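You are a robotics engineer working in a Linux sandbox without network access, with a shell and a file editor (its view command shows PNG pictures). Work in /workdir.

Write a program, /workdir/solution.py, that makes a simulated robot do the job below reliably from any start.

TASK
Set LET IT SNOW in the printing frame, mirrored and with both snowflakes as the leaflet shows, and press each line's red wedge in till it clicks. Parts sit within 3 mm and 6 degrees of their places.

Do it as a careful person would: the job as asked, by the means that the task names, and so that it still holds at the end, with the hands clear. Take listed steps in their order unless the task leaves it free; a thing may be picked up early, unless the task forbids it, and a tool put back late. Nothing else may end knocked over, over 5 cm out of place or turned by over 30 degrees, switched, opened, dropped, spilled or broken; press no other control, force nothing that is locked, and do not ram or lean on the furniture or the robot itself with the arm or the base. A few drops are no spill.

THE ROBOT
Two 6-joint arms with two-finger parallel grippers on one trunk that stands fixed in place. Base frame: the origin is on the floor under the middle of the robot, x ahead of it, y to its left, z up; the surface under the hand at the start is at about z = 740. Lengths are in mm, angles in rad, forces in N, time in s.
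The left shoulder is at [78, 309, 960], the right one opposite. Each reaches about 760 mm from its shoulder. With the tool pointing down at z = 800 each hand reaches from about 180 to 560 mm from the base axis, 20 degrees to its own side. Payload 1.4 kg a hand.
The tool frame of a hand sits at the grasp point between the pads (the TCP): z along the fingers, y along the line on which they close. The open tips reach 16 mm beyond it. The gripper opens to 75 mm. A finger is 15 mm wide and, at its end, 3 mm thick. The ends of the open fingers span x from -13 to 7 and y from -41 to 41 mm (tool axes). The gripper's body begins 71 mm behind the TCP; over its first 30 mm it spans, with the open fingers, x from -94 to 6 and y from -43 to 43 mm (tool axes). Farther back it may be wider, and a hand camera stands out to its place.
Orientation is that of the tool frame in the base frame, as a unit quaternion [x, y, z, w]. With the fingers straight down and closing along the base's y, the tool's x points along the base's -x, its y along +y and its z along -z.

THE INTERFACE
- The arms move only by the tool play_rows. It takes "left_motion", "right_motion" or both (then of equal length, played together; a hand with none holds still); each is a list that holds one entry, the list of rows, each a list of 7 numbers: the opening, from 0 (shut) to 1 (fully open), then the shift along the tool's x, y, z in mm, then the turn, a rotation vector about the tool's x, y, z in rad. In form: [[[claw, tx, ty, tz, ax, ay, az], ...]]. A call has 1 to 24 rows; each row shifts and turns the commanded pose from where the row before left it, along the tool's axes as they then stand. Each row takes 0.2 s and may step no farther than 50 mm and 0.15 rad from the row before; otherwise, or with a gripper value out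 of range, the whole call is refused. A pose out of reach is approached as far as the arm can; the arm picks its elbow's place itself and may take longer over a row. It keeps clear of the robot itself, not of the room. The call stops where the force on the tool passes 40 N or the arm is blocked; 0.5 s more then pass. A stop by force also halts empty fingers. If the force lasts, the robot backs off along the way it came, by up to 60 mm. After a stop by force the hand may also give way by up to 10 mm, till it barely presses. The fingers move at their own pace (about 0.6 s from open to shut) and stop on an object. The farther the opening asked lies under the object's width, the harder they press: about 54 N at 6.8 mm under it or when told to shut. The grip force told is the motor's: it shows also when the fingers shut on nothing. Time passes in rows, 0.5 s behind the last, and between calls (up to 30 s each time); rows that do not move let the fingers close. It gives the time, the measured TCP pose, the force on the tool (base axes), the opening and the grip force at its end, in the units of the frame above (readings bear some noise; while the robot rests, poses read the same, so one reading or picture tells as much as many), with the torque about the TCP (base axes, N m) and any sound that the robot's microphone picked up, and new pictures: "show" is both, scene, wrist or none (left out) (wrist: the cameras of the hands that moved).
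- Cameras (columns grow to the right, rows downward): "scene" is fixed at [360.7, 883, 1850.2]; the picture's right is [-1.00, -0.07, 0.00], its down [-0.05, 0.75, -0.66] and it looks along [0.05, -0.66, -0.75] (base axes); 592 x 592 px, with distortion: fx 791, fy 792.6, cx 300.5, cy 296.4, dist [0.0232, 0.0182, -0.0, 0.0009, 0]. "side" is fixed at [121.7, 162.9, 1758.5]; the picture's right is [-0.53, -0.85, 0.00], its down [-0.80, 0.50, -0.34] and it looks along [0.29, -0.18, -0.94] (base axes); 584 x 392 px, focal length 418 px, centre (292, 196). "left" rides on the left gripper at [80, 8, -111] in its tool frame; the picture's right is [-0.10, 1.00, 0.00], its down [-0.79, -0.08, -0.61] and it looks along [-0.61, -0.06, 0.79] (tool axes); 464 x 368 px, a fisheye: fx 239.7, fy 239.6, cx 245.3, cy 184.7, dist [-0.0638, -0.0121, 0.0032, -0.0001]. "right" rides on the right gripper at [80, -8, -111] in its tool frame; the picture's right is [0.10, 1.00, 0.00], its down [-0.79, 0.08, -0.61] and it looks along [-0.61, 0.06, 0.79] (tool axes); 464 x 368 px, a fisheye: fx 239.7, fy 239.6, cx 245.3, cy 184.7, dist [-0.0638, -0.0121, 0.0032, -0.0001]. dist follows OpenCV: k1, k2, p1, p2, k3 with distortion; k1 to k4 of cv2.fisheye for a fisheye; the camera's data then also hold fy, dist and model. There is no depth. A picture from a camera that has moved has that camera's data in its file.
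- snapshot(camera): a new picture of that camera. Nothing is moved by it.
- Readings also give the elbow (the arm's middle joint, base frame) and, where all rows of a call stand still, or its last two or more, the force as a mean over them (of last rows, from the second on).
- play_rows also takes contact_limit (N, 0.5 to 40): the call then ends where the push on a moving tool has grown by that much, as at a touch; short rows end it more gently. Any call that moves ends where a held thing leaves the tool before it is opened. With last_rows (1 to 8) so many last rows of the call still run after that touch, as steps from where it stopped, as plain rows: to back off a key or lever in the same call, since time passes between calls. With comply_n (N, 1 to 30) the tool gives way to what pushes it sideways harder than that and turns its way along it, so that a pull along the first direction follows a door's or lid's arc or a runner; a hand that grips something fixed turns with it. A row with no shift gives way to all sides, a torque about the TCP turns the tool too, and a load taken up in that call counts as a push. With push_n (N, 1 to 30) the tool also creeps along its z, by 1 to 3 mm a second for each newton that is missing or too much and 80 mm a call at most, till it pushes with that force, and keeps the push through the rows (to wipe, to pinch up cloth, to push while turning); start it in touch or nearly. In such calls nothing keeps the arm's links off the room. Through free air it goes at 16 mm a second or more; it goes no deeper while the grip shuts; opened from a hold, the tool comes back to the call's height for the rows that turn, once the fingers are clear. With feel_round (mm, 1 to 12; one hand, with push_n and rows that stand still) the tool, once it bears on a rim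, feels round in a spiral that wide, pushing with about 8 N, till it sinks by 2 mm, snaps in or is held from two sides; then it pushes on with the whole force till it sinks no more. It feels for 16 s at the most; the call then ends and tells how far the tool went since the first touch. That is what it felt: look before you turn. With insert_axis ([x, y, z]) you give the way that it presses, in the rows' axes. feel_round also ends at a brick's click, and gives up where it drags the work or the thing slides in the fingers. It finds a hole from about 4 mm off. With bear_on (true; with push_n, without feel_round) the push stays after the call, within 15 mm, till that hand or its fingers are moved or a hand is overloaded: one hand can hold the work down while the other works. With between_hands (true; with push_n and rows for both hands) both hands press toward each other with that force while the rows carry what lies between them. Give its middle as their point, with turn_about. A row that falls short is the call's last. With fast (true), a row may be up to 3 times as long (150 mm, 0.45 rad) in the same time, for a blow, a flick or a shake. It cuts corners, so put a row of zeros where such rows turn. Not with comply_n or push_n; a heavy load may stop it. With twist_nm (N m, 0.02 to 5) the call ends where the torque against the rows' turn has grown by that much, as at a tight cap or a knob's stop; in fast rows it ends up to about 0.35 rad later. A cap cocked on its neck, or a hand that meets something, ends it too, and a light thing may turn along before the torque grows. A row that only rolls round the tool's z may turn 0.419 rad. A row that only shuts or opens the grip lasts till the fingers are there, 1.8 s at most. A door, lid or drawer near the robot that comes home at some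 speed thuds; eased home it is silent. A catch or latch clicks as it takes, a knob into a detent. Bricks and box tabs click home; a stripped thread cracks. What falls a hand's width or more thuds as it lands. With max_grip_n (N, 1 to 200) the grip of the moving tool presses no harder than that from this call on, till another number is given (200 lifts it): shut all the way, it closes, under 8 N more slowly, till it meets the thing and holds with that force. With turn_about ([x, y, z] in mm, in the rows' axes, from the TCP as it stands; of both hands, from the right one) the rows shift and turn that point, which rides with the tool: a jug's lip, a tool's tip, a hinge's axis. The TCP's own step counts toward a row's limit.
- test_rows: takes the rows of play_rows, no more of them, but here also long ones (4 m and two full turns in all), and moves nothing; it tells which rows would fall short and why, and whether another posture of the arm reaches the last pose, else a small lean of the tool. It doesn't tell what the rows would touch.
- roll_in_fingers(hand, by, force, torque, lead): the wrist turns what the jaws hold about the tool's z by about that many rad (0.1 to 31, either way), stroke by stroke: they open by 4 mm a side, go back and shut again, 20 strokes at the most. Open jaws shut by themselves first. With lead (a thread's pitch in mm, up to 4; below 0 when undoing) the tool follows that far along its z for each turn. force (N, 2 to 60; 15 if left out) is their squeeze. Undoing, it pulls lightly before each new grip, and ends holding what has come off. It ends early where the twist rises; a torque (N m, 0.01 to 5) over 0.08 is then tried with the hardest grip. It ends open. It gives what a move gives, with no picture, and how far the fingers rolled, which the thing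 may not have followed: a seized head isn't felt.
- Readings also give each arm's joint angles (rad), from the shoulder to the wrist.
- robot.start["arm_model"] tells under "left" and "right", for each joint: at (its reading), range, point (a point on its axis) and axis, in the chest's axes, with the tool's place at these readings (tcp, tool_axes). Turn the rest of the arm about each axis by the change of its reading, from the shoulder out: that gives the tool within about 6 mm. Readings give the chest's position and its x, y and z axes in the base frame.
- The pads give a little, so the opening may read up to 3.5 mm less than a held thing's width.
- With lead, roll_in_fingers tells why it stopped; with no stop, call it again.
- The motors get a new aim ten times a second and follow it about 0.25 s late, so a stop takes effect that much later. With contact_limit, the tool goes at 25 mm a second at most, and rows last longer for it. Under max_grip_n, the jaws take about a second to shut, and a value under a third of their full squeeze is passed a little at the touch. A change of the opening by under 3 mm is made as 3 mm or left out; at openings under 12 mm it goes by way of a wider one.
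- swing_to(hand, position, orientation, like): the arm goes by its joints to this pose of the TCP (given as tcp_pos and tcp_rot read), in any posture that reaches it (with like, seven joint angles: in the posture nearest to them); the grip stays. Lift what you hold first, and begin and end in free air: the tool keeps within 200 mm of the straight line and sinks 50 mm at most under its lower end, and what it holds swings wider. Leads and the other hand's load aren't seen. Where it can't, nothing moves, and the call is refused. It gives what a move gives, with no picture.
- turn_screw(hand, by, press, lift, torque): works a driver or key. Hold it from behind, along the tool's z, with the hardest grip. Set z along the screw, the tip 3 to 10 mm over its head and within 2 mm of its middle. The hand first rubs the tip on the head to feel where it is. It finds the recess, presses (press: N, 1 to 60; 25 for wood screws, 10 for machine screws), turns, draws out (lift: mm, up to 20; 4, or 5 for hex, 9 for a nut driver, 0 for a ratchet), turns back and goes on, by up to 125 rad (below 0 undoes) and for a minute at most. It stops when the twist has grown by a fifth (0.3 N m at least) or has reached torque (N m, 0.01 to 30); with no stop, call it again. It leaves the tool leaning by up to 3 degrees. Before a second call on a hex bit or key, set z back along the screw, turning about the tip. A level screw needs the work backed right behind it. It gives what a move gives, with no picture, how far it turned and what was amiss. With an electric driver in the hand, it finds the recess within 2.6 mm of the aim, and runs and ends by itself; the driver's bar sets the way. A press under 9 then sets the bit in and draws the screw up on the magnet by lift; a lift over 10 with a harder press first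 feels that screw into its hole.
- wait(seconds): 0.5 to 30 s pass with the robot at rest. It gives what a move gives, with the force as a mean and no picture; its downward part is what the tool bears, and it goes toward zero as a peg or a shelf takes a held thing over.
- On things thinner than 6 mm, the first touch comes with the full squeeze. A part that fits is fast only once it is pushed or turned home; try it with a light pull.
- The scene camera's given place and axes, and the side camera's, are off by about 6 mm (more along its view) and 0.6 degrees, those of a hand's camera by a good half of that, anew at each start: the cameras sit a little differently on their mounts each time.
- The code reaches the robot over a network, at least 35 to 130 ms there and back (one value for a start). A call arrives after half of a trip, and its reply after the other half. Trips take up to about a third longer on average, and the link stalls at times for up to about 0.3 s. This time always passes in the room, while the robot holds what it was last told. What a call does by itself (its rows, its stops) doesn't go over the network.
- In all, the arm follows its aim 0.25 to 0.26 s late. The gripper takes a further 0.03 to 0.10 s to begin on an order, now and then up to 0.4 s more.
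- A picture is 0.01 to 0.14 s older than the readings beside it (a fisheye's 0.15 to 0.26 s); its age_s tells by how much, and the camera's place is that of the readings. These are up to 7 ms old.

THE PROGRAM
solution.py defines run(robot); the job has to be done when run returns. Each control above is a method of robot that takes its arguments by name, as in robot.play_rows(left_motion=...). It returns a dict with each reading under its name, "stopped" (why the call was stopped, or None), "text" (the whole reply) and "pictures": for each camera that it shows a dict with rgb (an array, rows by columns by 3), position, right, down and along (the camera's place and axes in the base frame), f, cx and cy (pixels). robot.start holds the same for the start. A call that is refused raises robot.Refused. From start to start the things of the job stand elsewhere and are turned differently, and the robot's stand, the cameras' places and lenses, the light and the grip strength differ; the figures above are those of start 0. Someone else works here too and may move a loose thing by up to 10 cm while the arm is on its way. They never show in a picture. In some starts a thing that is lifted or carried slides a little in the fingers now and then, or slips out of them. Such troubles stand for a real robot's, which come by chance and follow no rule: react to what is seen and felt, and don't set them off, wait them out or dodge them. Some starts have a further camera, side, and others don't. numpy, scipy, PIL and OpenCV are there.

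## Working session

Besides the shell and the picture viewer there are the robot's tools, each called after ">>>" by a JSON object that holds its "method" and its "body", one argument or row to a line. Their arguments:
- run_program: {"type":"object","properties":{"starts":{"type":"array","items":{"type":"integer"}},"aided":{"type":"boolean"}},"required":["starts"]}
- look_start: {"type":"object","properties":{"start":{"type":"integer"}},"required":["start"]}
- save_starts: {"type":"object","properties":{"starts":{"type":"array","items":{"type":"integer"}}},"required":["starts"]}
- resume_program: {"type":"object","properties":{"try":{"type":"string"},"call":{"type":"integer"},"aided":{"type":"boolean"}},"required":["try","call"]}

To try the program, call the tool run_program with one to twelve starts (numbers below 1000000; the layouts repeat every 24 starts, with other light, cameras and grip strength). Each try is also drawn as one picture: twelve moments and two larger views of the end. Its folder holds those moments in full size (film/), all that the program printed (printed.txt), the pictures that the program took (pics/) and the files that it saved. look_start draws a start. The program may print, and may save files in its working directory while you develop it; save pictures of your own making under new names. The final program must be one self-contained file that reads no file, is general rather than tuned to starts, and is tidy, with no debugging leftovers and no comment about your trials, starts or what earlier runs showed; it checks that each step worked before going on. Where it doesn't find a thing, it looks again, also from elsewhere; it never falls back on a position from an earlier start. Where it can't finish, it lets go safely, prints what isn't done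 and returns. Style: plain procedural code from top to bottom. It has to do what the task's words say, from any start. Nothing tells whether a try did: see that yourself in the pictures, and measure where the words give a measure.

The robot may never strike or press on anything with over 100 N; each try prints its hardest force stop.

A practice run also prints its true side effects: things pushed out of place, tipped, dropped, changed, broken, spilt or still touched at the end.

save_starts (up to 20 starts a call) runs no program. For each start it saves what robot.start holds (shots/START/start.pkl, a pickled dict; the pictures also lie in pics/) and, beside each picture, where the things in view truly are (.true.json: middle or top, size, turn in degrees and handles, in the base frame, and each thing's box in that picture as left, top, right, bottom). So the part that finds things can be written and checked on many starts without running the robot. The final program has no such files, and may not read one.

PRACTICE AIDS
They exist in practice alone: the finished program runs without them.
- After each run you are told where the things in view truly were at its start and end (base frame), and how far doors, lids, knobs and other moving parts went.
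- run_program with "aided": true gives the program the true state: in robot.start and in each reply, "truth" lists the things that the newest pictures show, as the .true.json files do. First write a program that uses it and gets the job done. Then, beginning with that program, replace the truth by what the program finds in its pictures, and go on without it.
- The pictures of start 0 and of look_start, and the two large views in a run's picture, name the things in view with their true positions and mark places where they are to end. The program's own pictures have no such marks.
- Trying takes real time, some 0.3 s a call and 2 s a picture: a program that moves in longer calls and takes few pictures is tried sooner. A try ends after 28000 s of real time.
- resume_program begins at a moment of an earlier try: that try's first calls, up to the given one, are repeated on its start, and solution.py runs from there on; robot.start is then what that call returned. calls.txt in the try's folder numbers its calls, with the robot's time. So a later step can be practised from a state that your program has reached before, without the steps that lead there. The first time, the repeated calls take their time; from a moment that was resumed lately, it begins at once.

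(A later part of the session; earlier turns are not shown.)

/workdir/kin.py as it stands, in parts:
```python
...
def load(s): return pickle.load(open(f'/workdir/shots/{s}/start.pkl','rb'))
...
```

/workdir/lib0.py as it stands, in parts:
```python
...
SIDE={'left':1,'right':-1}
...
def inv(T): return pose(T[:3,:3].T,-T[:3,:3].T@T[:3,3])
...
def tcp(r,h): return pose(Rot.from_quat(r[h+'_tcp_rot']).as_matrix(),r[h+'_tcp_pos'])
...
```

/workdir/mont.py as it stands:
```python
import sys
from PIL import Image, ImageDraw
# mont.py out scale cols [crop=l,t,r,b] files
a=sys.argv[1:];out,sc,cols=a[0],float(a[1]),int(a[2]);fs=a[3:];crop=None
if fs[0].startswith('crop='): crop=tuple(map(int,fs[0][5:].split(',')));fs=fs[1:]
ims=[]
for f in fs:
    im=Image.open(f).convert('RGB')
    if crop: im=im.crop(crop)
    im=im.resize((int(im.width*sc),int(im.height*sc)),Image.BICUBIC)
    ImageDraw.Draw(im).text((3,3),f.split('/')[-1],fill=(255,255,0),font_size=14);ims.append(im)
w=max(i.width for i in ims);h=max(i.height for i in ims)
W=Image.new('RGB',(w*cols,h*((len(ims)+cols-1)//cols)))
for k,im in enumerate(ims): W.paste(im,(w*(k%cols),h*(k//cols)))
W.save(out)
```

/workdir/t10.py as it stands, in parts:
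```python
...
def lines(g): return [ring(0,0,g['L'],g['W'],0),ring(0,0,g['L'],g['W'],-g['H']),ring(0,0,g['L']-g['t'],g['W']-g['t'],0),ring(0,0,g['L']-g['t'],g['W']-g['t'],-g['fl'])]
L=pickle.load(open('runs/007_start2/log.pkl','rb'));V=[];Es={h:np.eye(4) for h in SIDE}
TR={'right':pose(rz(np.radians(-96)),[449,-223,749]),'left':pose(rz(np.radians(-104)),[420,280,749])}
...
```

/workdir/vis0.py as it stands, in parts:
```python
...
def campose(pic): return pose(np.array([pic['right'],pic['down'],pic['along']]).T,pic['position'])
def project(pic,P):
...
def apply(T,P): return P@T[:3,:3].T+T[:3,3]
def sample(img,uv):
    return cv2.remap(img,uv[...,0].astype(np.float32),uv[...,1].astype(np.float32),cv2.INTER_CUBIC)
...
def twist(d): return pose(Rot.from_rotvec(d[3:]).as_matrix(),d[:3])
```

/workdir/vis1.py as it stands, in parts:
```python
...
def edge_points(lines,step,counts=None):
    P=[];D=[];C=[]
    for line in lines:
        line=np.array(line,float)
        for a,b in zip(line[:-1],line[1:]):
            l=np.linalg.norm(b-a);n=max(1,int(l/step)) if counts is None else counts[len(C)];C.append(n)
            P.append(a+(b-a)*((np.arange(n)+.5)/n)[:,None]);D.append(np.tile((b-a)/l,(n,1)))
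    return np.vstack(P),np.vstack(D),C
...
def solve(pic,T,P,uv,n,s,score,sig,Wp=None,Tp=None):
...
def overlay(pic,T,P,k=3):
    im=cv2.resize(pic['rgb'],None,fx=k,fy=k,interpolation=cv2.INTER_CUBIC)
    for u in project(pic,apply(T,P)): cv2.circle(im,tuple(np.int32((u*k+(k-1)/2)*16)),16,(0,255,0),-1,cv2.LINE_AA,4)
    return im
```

View /workdir/v/a.png

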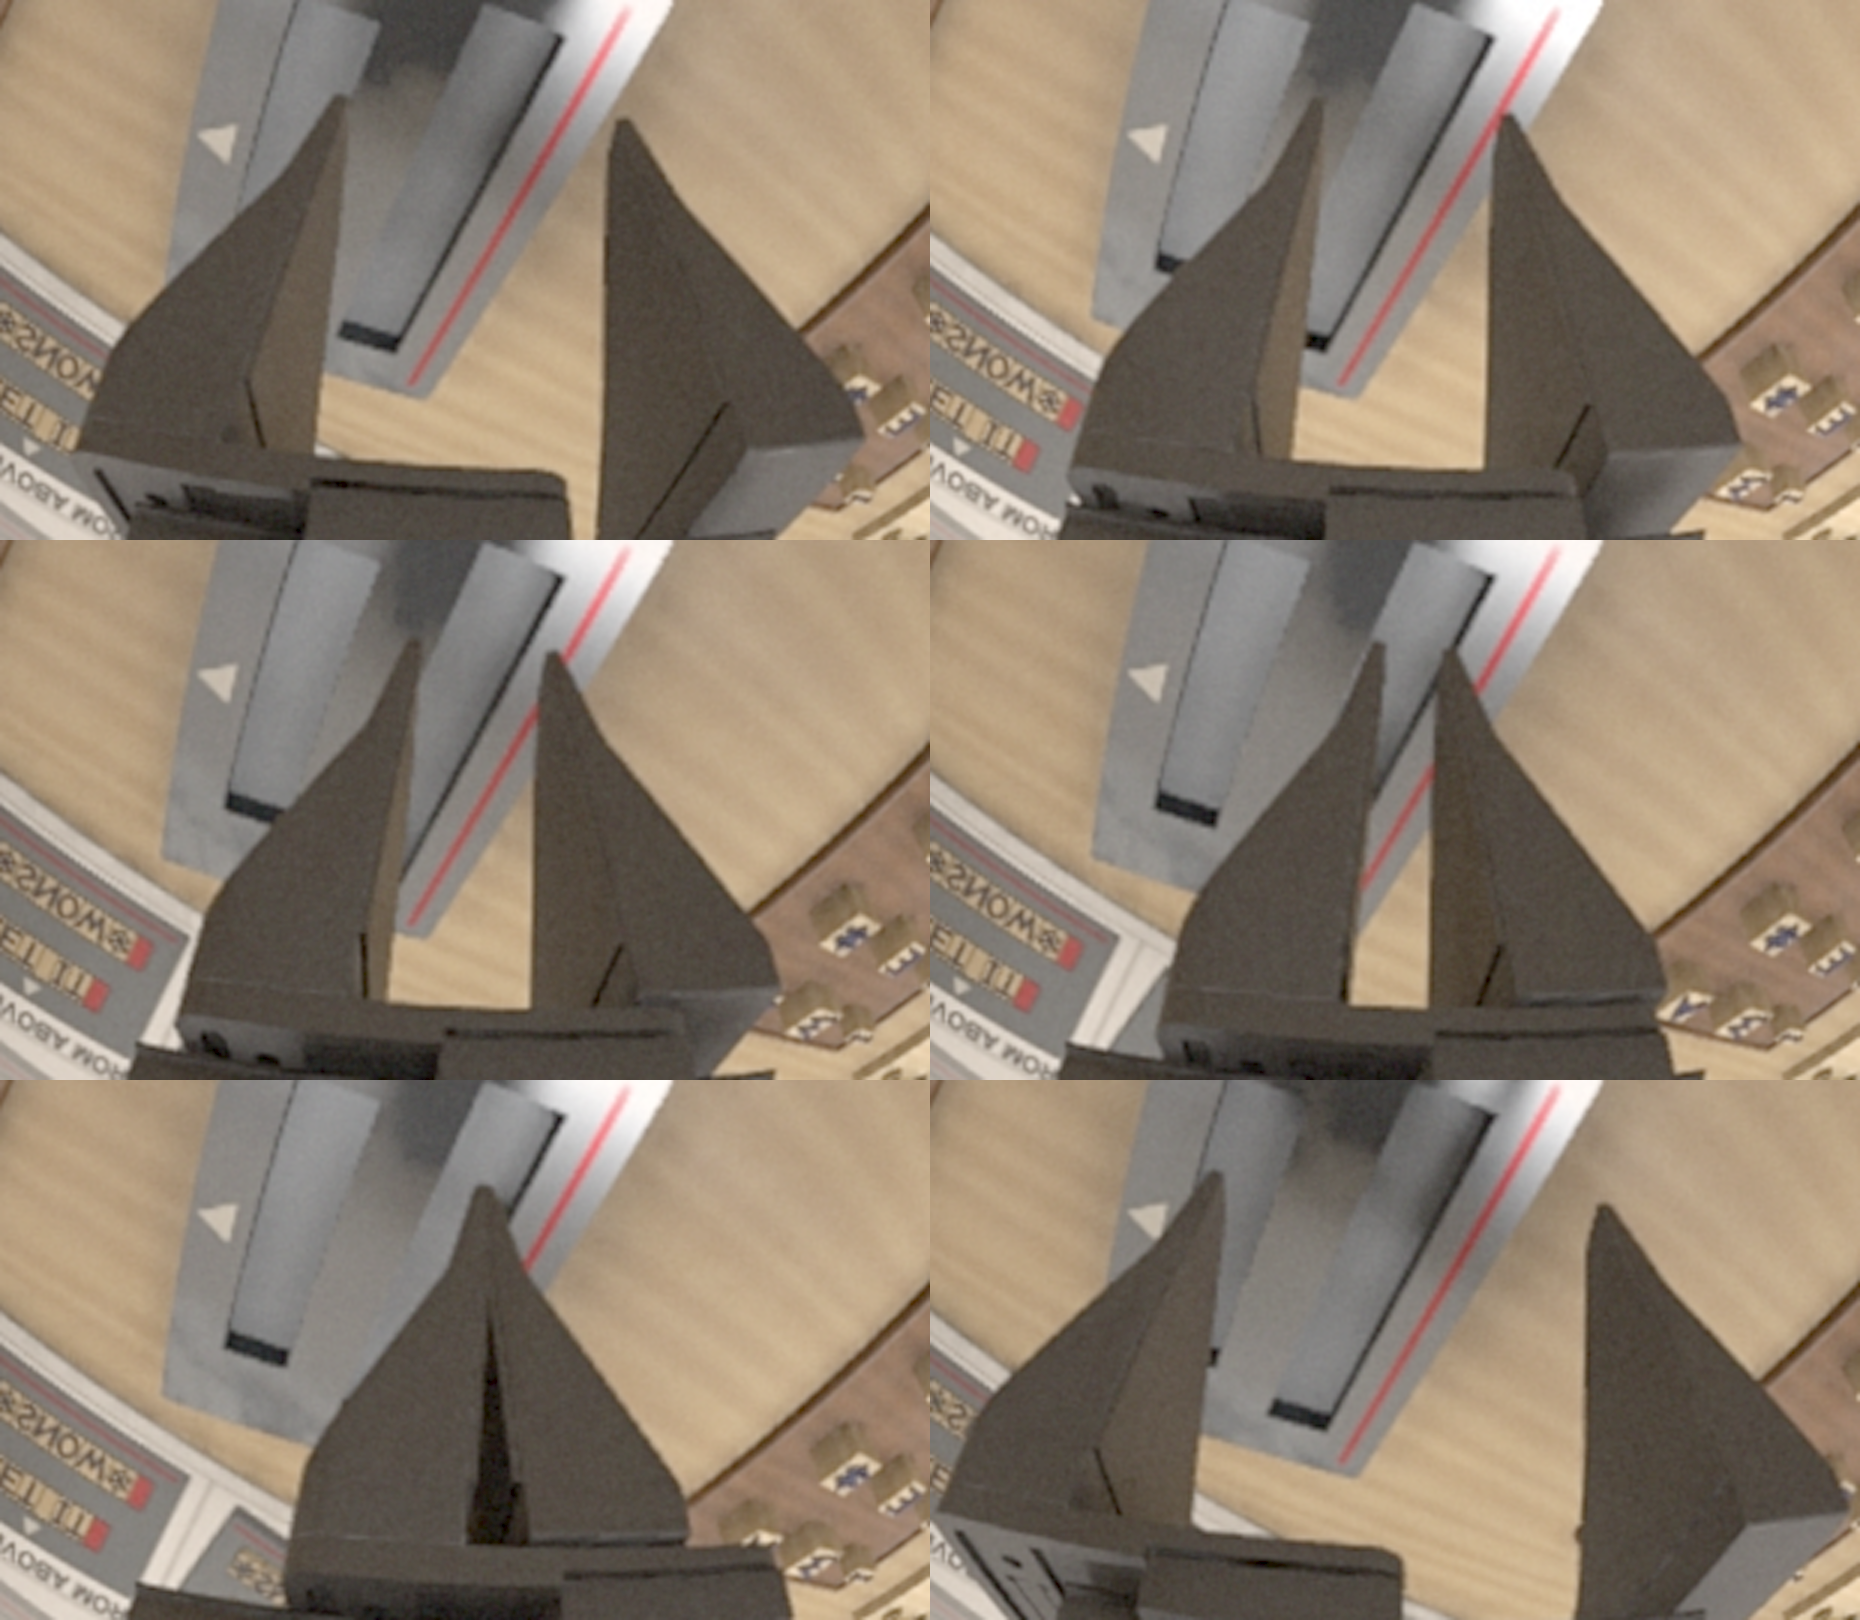

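```bash
cd /workdir; cat > t13.py <<'E'
from vis1 import *
from PIL import Image
from scipy.optimize import least_squares
np.set_printoptions(precision=2,suppress=True,linewidth=170)
# back-project silhouettes on the model planes with the nominal mount
sets=[]
for f in ['runs/005_start6/log.pkl','runs/005_start19/log.pkl']:
    L=pickle.load(open(f,'rb'))
    sets.append([(e[1],e[3]) for e in L if e[0]=='claw'])
for s in range(24):
    d=pickle.load(open(f'shots/{s}/start.pkl','rb'))
    for h in SIDE: sets.append([(h,d)])
def outline(w,s):
    o=[(6,s*(w/2+t),z) for t,z in [(2.5,16),(9,-6),(24,-40)]]
    i=[(x,s*w/2,z) for x,z in [(6,16),(-3,16),(-40,-45)]]
    return o,i
h,r=sets[0][0];pic=r['pictures'][h];M=inv(tcp(r,h))@campose(pic);print(M)
h,r=sets[2][0];print(inv(tcp(r,h))@campose(r['pictures'][h]))
out=[]
for S in sets[:2]:
  row=[]
  for h,r in (S[0],S[5]):
    pic=r['pictures'][h];w=r[h+'_width'];M=inv(tcp(r,h))@campose(pic)
    Y,Z=np.meshgrid(np.arange(-75,75,.2),np.arange(25,-60,-.2))
    im=sample(pic['rgb'],project(pic,apply(inv(M),np.stack([Y*0+6,Y,Z],-1))))
    im=(255*(im/255)**.55).astype(np.uint8)
    for y in(-w/2,w/2,0): cv2.line(im,(int((y+75)*5),0),(int((y+75)*5),500),(0,255,0))
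    for z in(16,0,-20,-40): cv2.line(im,(0,int((25-z)*5)),(750,int((25-z)*5)),(0,255,0))
    row.append(im)
  out.append(np.hstack(row))
Image.fromarray(np.vstack(out)).save('v/a.png')
E
python t13.py; python mont.py v/b.png 2 2 runs/007_start2/pics/052_right.png runs/007_start2/pics/053_right.png
```

```text
[[   0.1    -0.79   -0.61   80.79]
 [   1.      0.08    0.06   -8.21]
 [   0.     -0.61    0.79 -110.24]
 [   0.      0.      0.      1.  ]]
[[  -0.1    -0.79   -0.61   80.45]
 [   1.     -0.08   -0.06    8.28]
 [   0.     -0.61    0.79 -111.45]
 [   0.      0.      0.      1.  ]]
```

View /workdir/v/a.png

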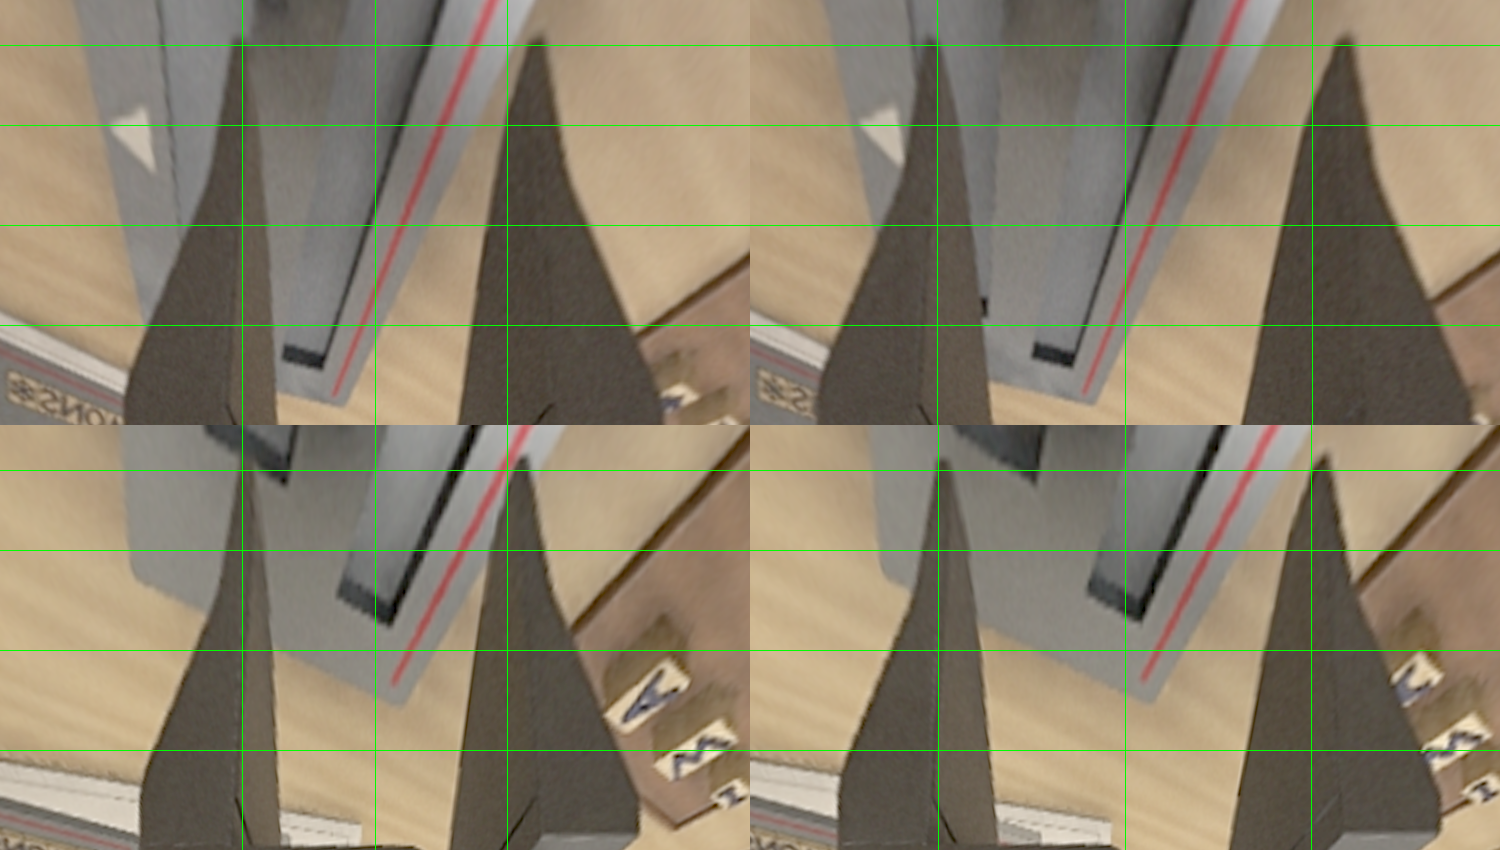

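View /workdir/v/b.png

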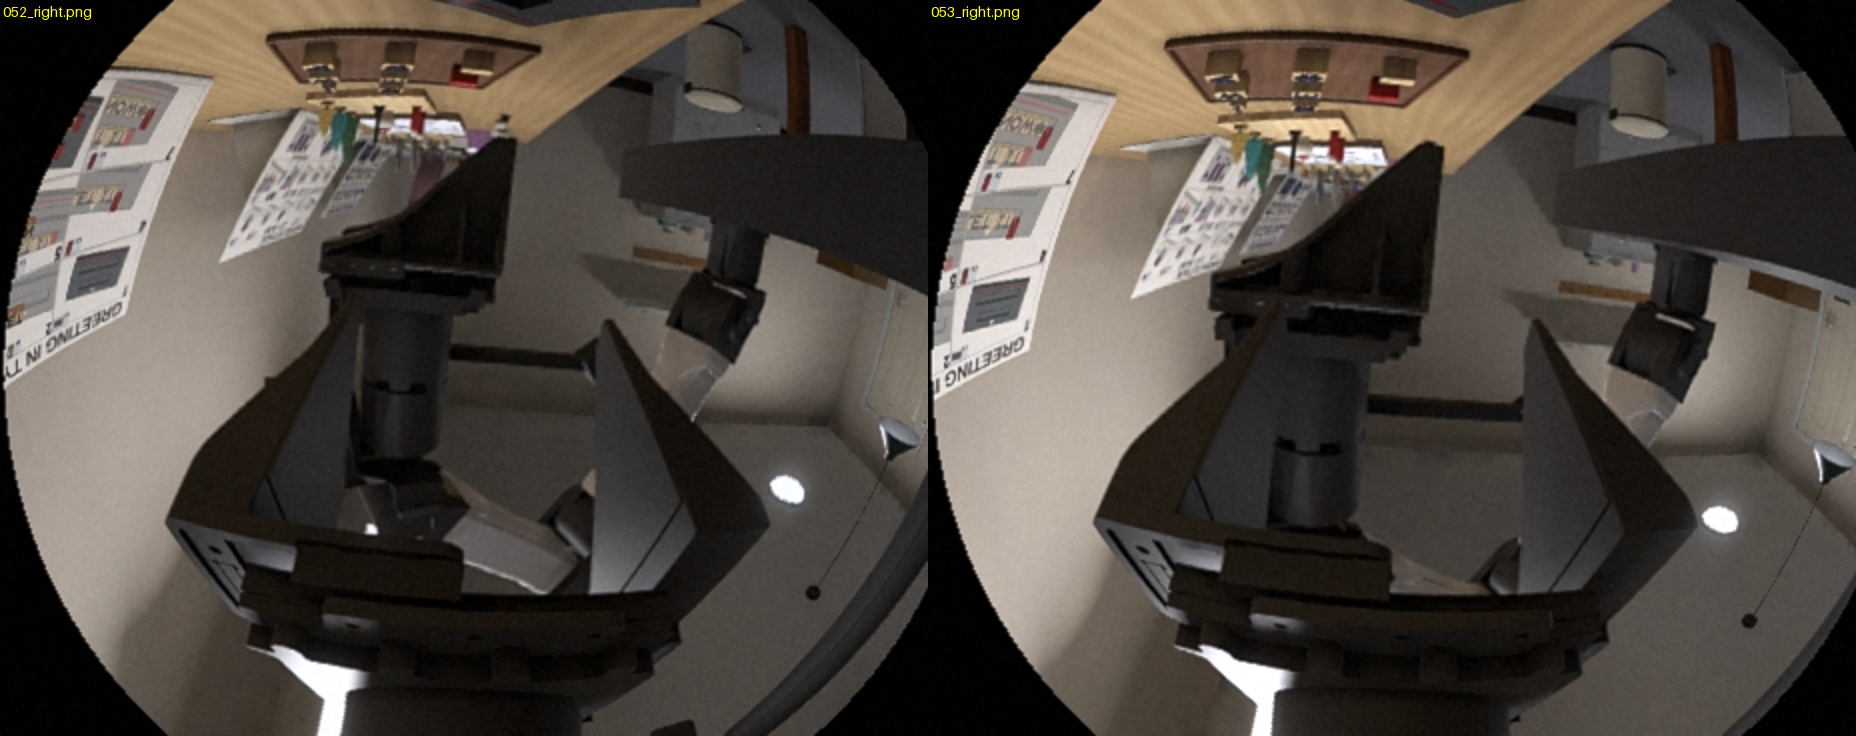

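```bash
cd /workdir; cat > t14.py <<'E'
from vis1 import *
from PIL import Image
from scipy.optimize import least_squares
np.set_printoptions(precision=2,suppress=True,linewidth=170)
sets=[]
for f in ['runs/005_start6/log.pkl','runs/005_start19/log.pkl']:
    L=pickle.load(open(f,'rb'))
    sets.append([(e[1],e[3]) for e in L if e[0]=='claw' and e[3][e[1]+'_width']>5])
L=pickle.load(open('runs/007_start2/log.pkl','rb'))
for h in SIDE: sets.append([(h,e[3]) for e in L if e[0]=='view' and e[1]==h][6:12])
for s in range(24):
    d=pickle.load(open(f'shots/{s}/start.pkl','rb'))
    for h in SIDE: sets.append([(h,d)])
CNT=[10,10,2,3,16]
def pts(g,w):
    P=[];D=[]
    for s in(-1,1):
        line=np.array([(6,w/2+g[3],-44),(6,w/2+g[1],g[2]),(6,w/2+g[0],g[7]),(6,w/2+g[8],g[7]),(g[4],w/2+g[8],g[7]),(g[5],w/2+g[6],-36)])*[1,s,1]
        p,d,_=edge_points([line],1,CNT);P.append(p);D.append(d*s)
    return np.vstack(P),np.vstack(D)
def measure(pic,T,P,D,reach):
    img=np.sqrt(pic['rgb'].astype(np.float32).mean(2))
    uv=project(pic,apply(T,P));tn=project(pic,apply(T,P+.1*D))-uv;tn/=np.linalg.norm(tn,axis=1)[:,None];n=tn[:,::-1]*[1,-1]
    s=np.arange(-4*reach-8,4*reach+9)/4
    I=sum(sample(img,uv[:,None]+s[:,None]*n[:,None]+k*tn[:,None]) for k in(-.7,0,.7))/3
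    G=gaussian_filter1d(I**2,3,axis=1,order=1)[:,8:-8];s=s[8:-8]
    k=(G/(I[:,8:-8]**2+20)).argmax(1);m=np.abs(s-s[k][:,None])<1.3;k=(G*m).argmax(1);k=np.clip(k,1,len(s)-2);i=np.arange(len(k))
    a,b,c=G[i,k-1],G[i,k],G[i,k+1];off=s[k]+np.clip(.25*(a-c)/(2*(a-2*b+c)-1e-9),-.2,.2)
    return uv+off[:,None]*n,n,np.clip(b/4,0,1)
g=np.array([2.8,7,-11,20,-3,-36,0,16,0.]);X=np.zeros((len(sets),6))
Ms=[inv(tcp(S[0][1],S[0][0]))@campose(S[0][1]['pictures'][S[0][0]]) for S in sets]
SIG=np.array([2.5,2.5,2.5,.008,.008,.008])
for it,reach in enumerate((12,8,4,3,2,2)):
    obs=[[(r['pictures'][h],r[h+'_width'])+measure(r['pictures'][h],inv(M@twist(x)),*pts(g,r[h+'_width']),reach) for h,r in S] for S,M,x in zip(sets,Ms,X)]
    def res(g,x,M,O): return np.concatenate([((project(pic,apply(inv(M@twist(x)),pts(g,w)[0]))-uv)*n).sum(1)*k for pic,w,uv,n,k in O])
    for _ in range(6):
        N=9+6*len(sets);H=np.zeros((N,N));b=np.zeros(N);rr=[]
        for i,(M,O) in enumerate(zip(Ms,obs)):
            v=np.r_[g,X[i]];r=res(g,X[i],M,O);J=np.stack([(res((v+d)[:9],(v+d)[9:],M,O)-r)/1e-4 for d in np.eye(15)*1e-4],1)
            w=1/(1+(r/(.15*reach))**2)/.09/len(O)**.5/4;ix=np.r_[0:9,9+6*i:15+6*i];H[np.ix_(ix,ix)]+=J.T@(J*w[:,None]);b[ix]-=J.T@(w*r)
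            H[ix[9:],ix[9:]]+=1/SIG**2;b[ix[9:]]-=X[i]/SIG**2;rr.append(np.median(np.abs(r)))
        H[range(9),range(9)]+=1e7 if it<2 else .1
        d=np.linalg.solve(H,b);g+=d[:9];X+=d[9:].reshape(-1,6)
    print(g,np.median(rr),X.mean(0)*[1,1,1,57,57,57],X.std(0)*[1,1,1,57,57,57])
print(X[:4]*[1,1,1,57,57,57]);print(np.array(rr))
tips=np.array([apply(M@twist(x)@inv(M),np.array([2,0,12.])) for M,x in zip(Ms,X)]);print(tips[4::2].mean(0),tips[5::2].mean(0),tips.std(0))
ims=[overlay(r['pictures'][h],inv(Ms[i]@twist(X[i])),pts(g,r[h+'_width'])[0],3)[390:800,300:1200] for i in(0,1,2,3,10,11) for h,r in [sets[i][min(2,len(sets[i])-1)]]]
Image.fromarray((255*(np.vstack([np.hstack(ims[i*2:i*2+2]) for i in range(3)])/255)**.6).astype(np.uint8)).save('v/a.png')
E
time python t14.py
```

```text
[  2.8   7.  -11.   20.   -3.  -36.   -0.   16.    0. ] 0.9130982366033452 [-0.52  0.5  -1.72  0.54  0.04  0.26] [1.88 2.71 5.77 0.48 0.41 1.1 ]
[  2.8   7.  -11.   20.   -3.  -36.   -0.   16.    0. ] 0.5306100780756738 [-0.7  -0.61 -1.87  0.27 -0.02  0.18] [2.6  2.64 6.06 0.35 0.34 0.85]
[  1.81   5.28 -13.33  18.97  -7.14 -34.88  -0.89  13.12  -0.21] 0.17610652341722513 [-0.53  0.16  0.06 -0.01  0.    0.14] [2.67 2.52 3.66 0.21 0.26 0.43]
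[  1.89   5.   -13.44  19.7   -9.08 -35.33  -0.79  13.24   0.02] 0.11674989465501302 [-0.39  0.17  0.12 -0.01 -0.01  0.09] [2.71 2.57 2.34 0.2  0.24 0.23]
[  2.16   4.33 -11.67  19.82  -9.24 -36.93  -0.69  13.23  -0.07] 0.06582163471958619 [-0.33  0.19  0.14 -0.01 -0.02  0.05] [2.6  2.5  1.64 0.19 0.23 0.13]
[  2.25   3.98 -10.14  19.98 -10.   -38.24  -0.51  13.61  -0.06] 0.05914333309921827 [-0.31  0.17  0.13 -0.01 -0.02  0.05] [2.57 2.39 1.35 0.18 0.23 0.11]
[[ 2.51 -0.33  0.28 -0.03  0.21  0.12]
 [ 0.51 -1.35 -0.73  0.02  0.09  0.1 ]
 [ 0.27 -2.74 -0.63  0.13 -0.05  0.11]
 [-2.91  0.19  2.48  0.01 -0.2   0.07]]
[0.06 0.07 0.07 0.06 0.05 0.07 0.06 0.08 0.07 0.04 0.07 0.05 0.02 0.05 0.04 0.06 0.09 0.04 0.06 0.07 0.02 0.1  0.06 0.05 0.14 0.05 0.06 0.06 0.04 0.04 0.04 0.04 0.05
 0.06 0.08 0.02 0.07 0.03 0.04 0.04 0.11 0.07 0.04 0.07 0.05 0.03 0.08 0.05 0.11 0.06 0.09 0.1 ]
[ 0.94 -0.11 11.71] [ 2.37 -0.81 12.08] [2.81 3.08 1.49]
real	0m13.681s
user	0m12.686s
sys	0m0.346s
```

View /workdir/v/a.png

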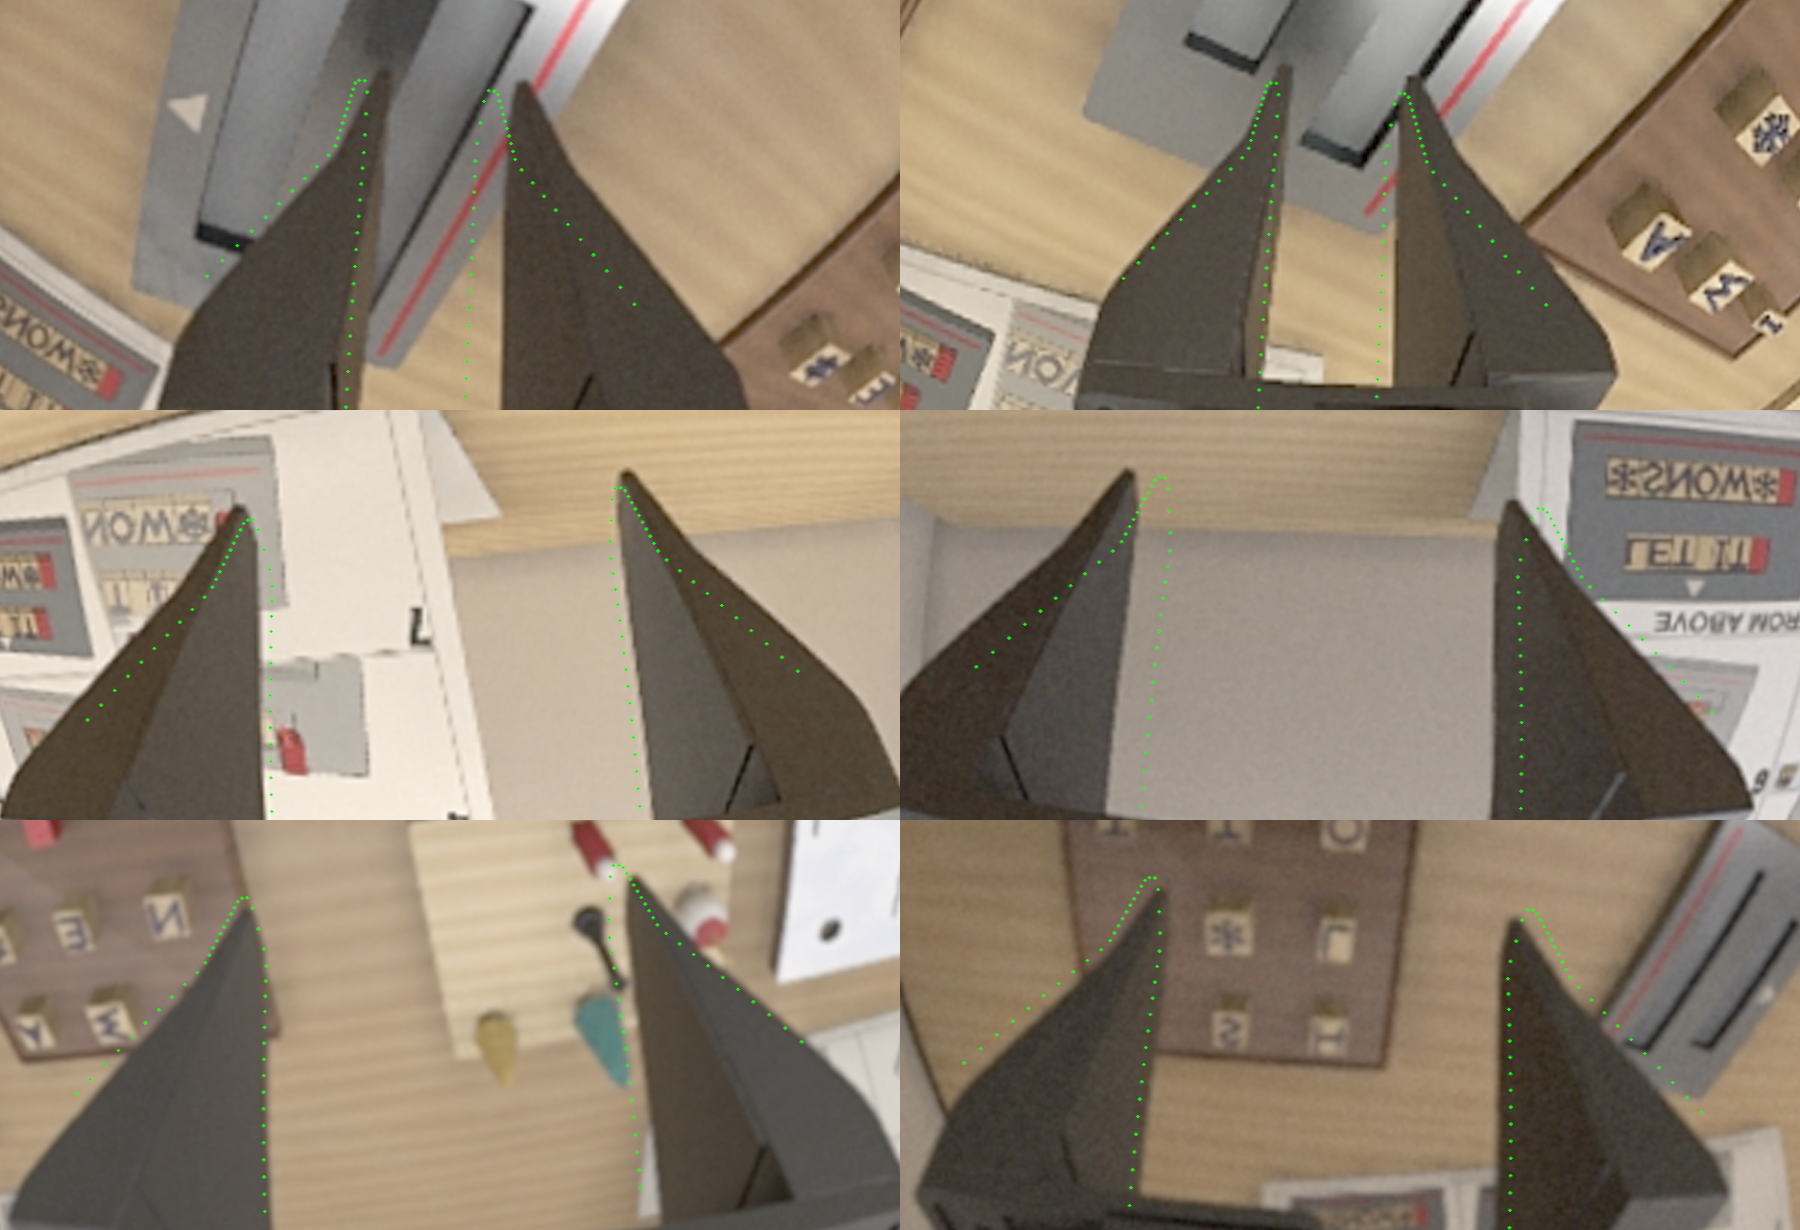

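```bash
cd /workdir; sed -i 's/n=tn\[:,::-1\]\*\[1,-1\]$/n=tn[:,::-1]*[-1,1]/' t14.py; time python t14.py
```

```text
[  2.8   7.  -11.   20.   -3.  -36.   -0.   16.    0. ] 0.4146973187986523 [-0.08  1.73 -2.4   0.1   0.13  0.03] [1.81 2.2  4.53 0.27 0.41 0.35]
[  2.8   7.  -11.   20.   -3.  -36.   -0.   16.    0. ] 0.36415895648373686 [ 0.04  1.72 -2.45  0.1   0.08  0.05] [2.04 2.11 4.41 0.24 0.26 0.3 ]
[  2.55   7.34 -12.54  20.33  -5.92 -47.59   1.52  13.47  -0.08] 0.1420095759791719 [ 0.01  0.48  0.31 -0.05  0.09  0.06] [2.07 2.07 4.49 0.17 0.17 0.17]
[  2.69   7.46 -12.84  20.47  -7.03 -49.25   1.9   13.79  -0.06] 0.10781405331989313 [-0.01  0.45  0.35 -0.03  0.09  0.04] [2.09 2.08 4.47 0.17 0.16 0.17]
[  2.7    7.48 -12.84  20.49  -7.33 -49.17   1.92  13.81  -0.02] 0.10106571838128257 [ 0.01  0.43  0.34 -0.03  0.08  0.05] [2.07 2.07 4.42 0.16 0.16 0.16]
[  2.7    7.48 -12.85  20.49  -7.38 -49.17   1.92  13.81  -0.01] 0.10140968992469411 [ 0.01  0.44  0.34 -0.03  0.08  0.05] [2.07 2.07 4.42 0.16 0.16 0.16]
[[-2.07  0.75  5.89 -0.11 -0.16  0.15]
 [-1.92  2.32 -5.93 -0.27  0.01  0.23]
 [ 0.06 -0.87  5.92 -0.15  0.15  0.18]
 [ 2.13  1.96  3.48  0.06  0.33  0.16]]
[0.1  0.12 0.09 0.09 0.1  0.14 0.11 0.09 0.1  0.1  0.13 0.1  0.02 0.08 0.08 0.13 0.13 0.09 0.11 0.1  0.09 0.1  0.13 0.08 0.14 0.12 0.1  0.11 0.12 0.11 0.04 0.07 0.12
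 0.09 0.11 0.1  0.08 0.13 0.08 0.1  0.09 0.06 0.12 0.1  0.14 0.12 0.1  0.12 0.09 0.1  0.14 0.09]
[ 2.7   0.46 12.26] [ 0.39  0.31 11.47] [2.97 2.43 3.96]
real	0m12.626s
user	0m12.036s
sys	0m0.255s
```

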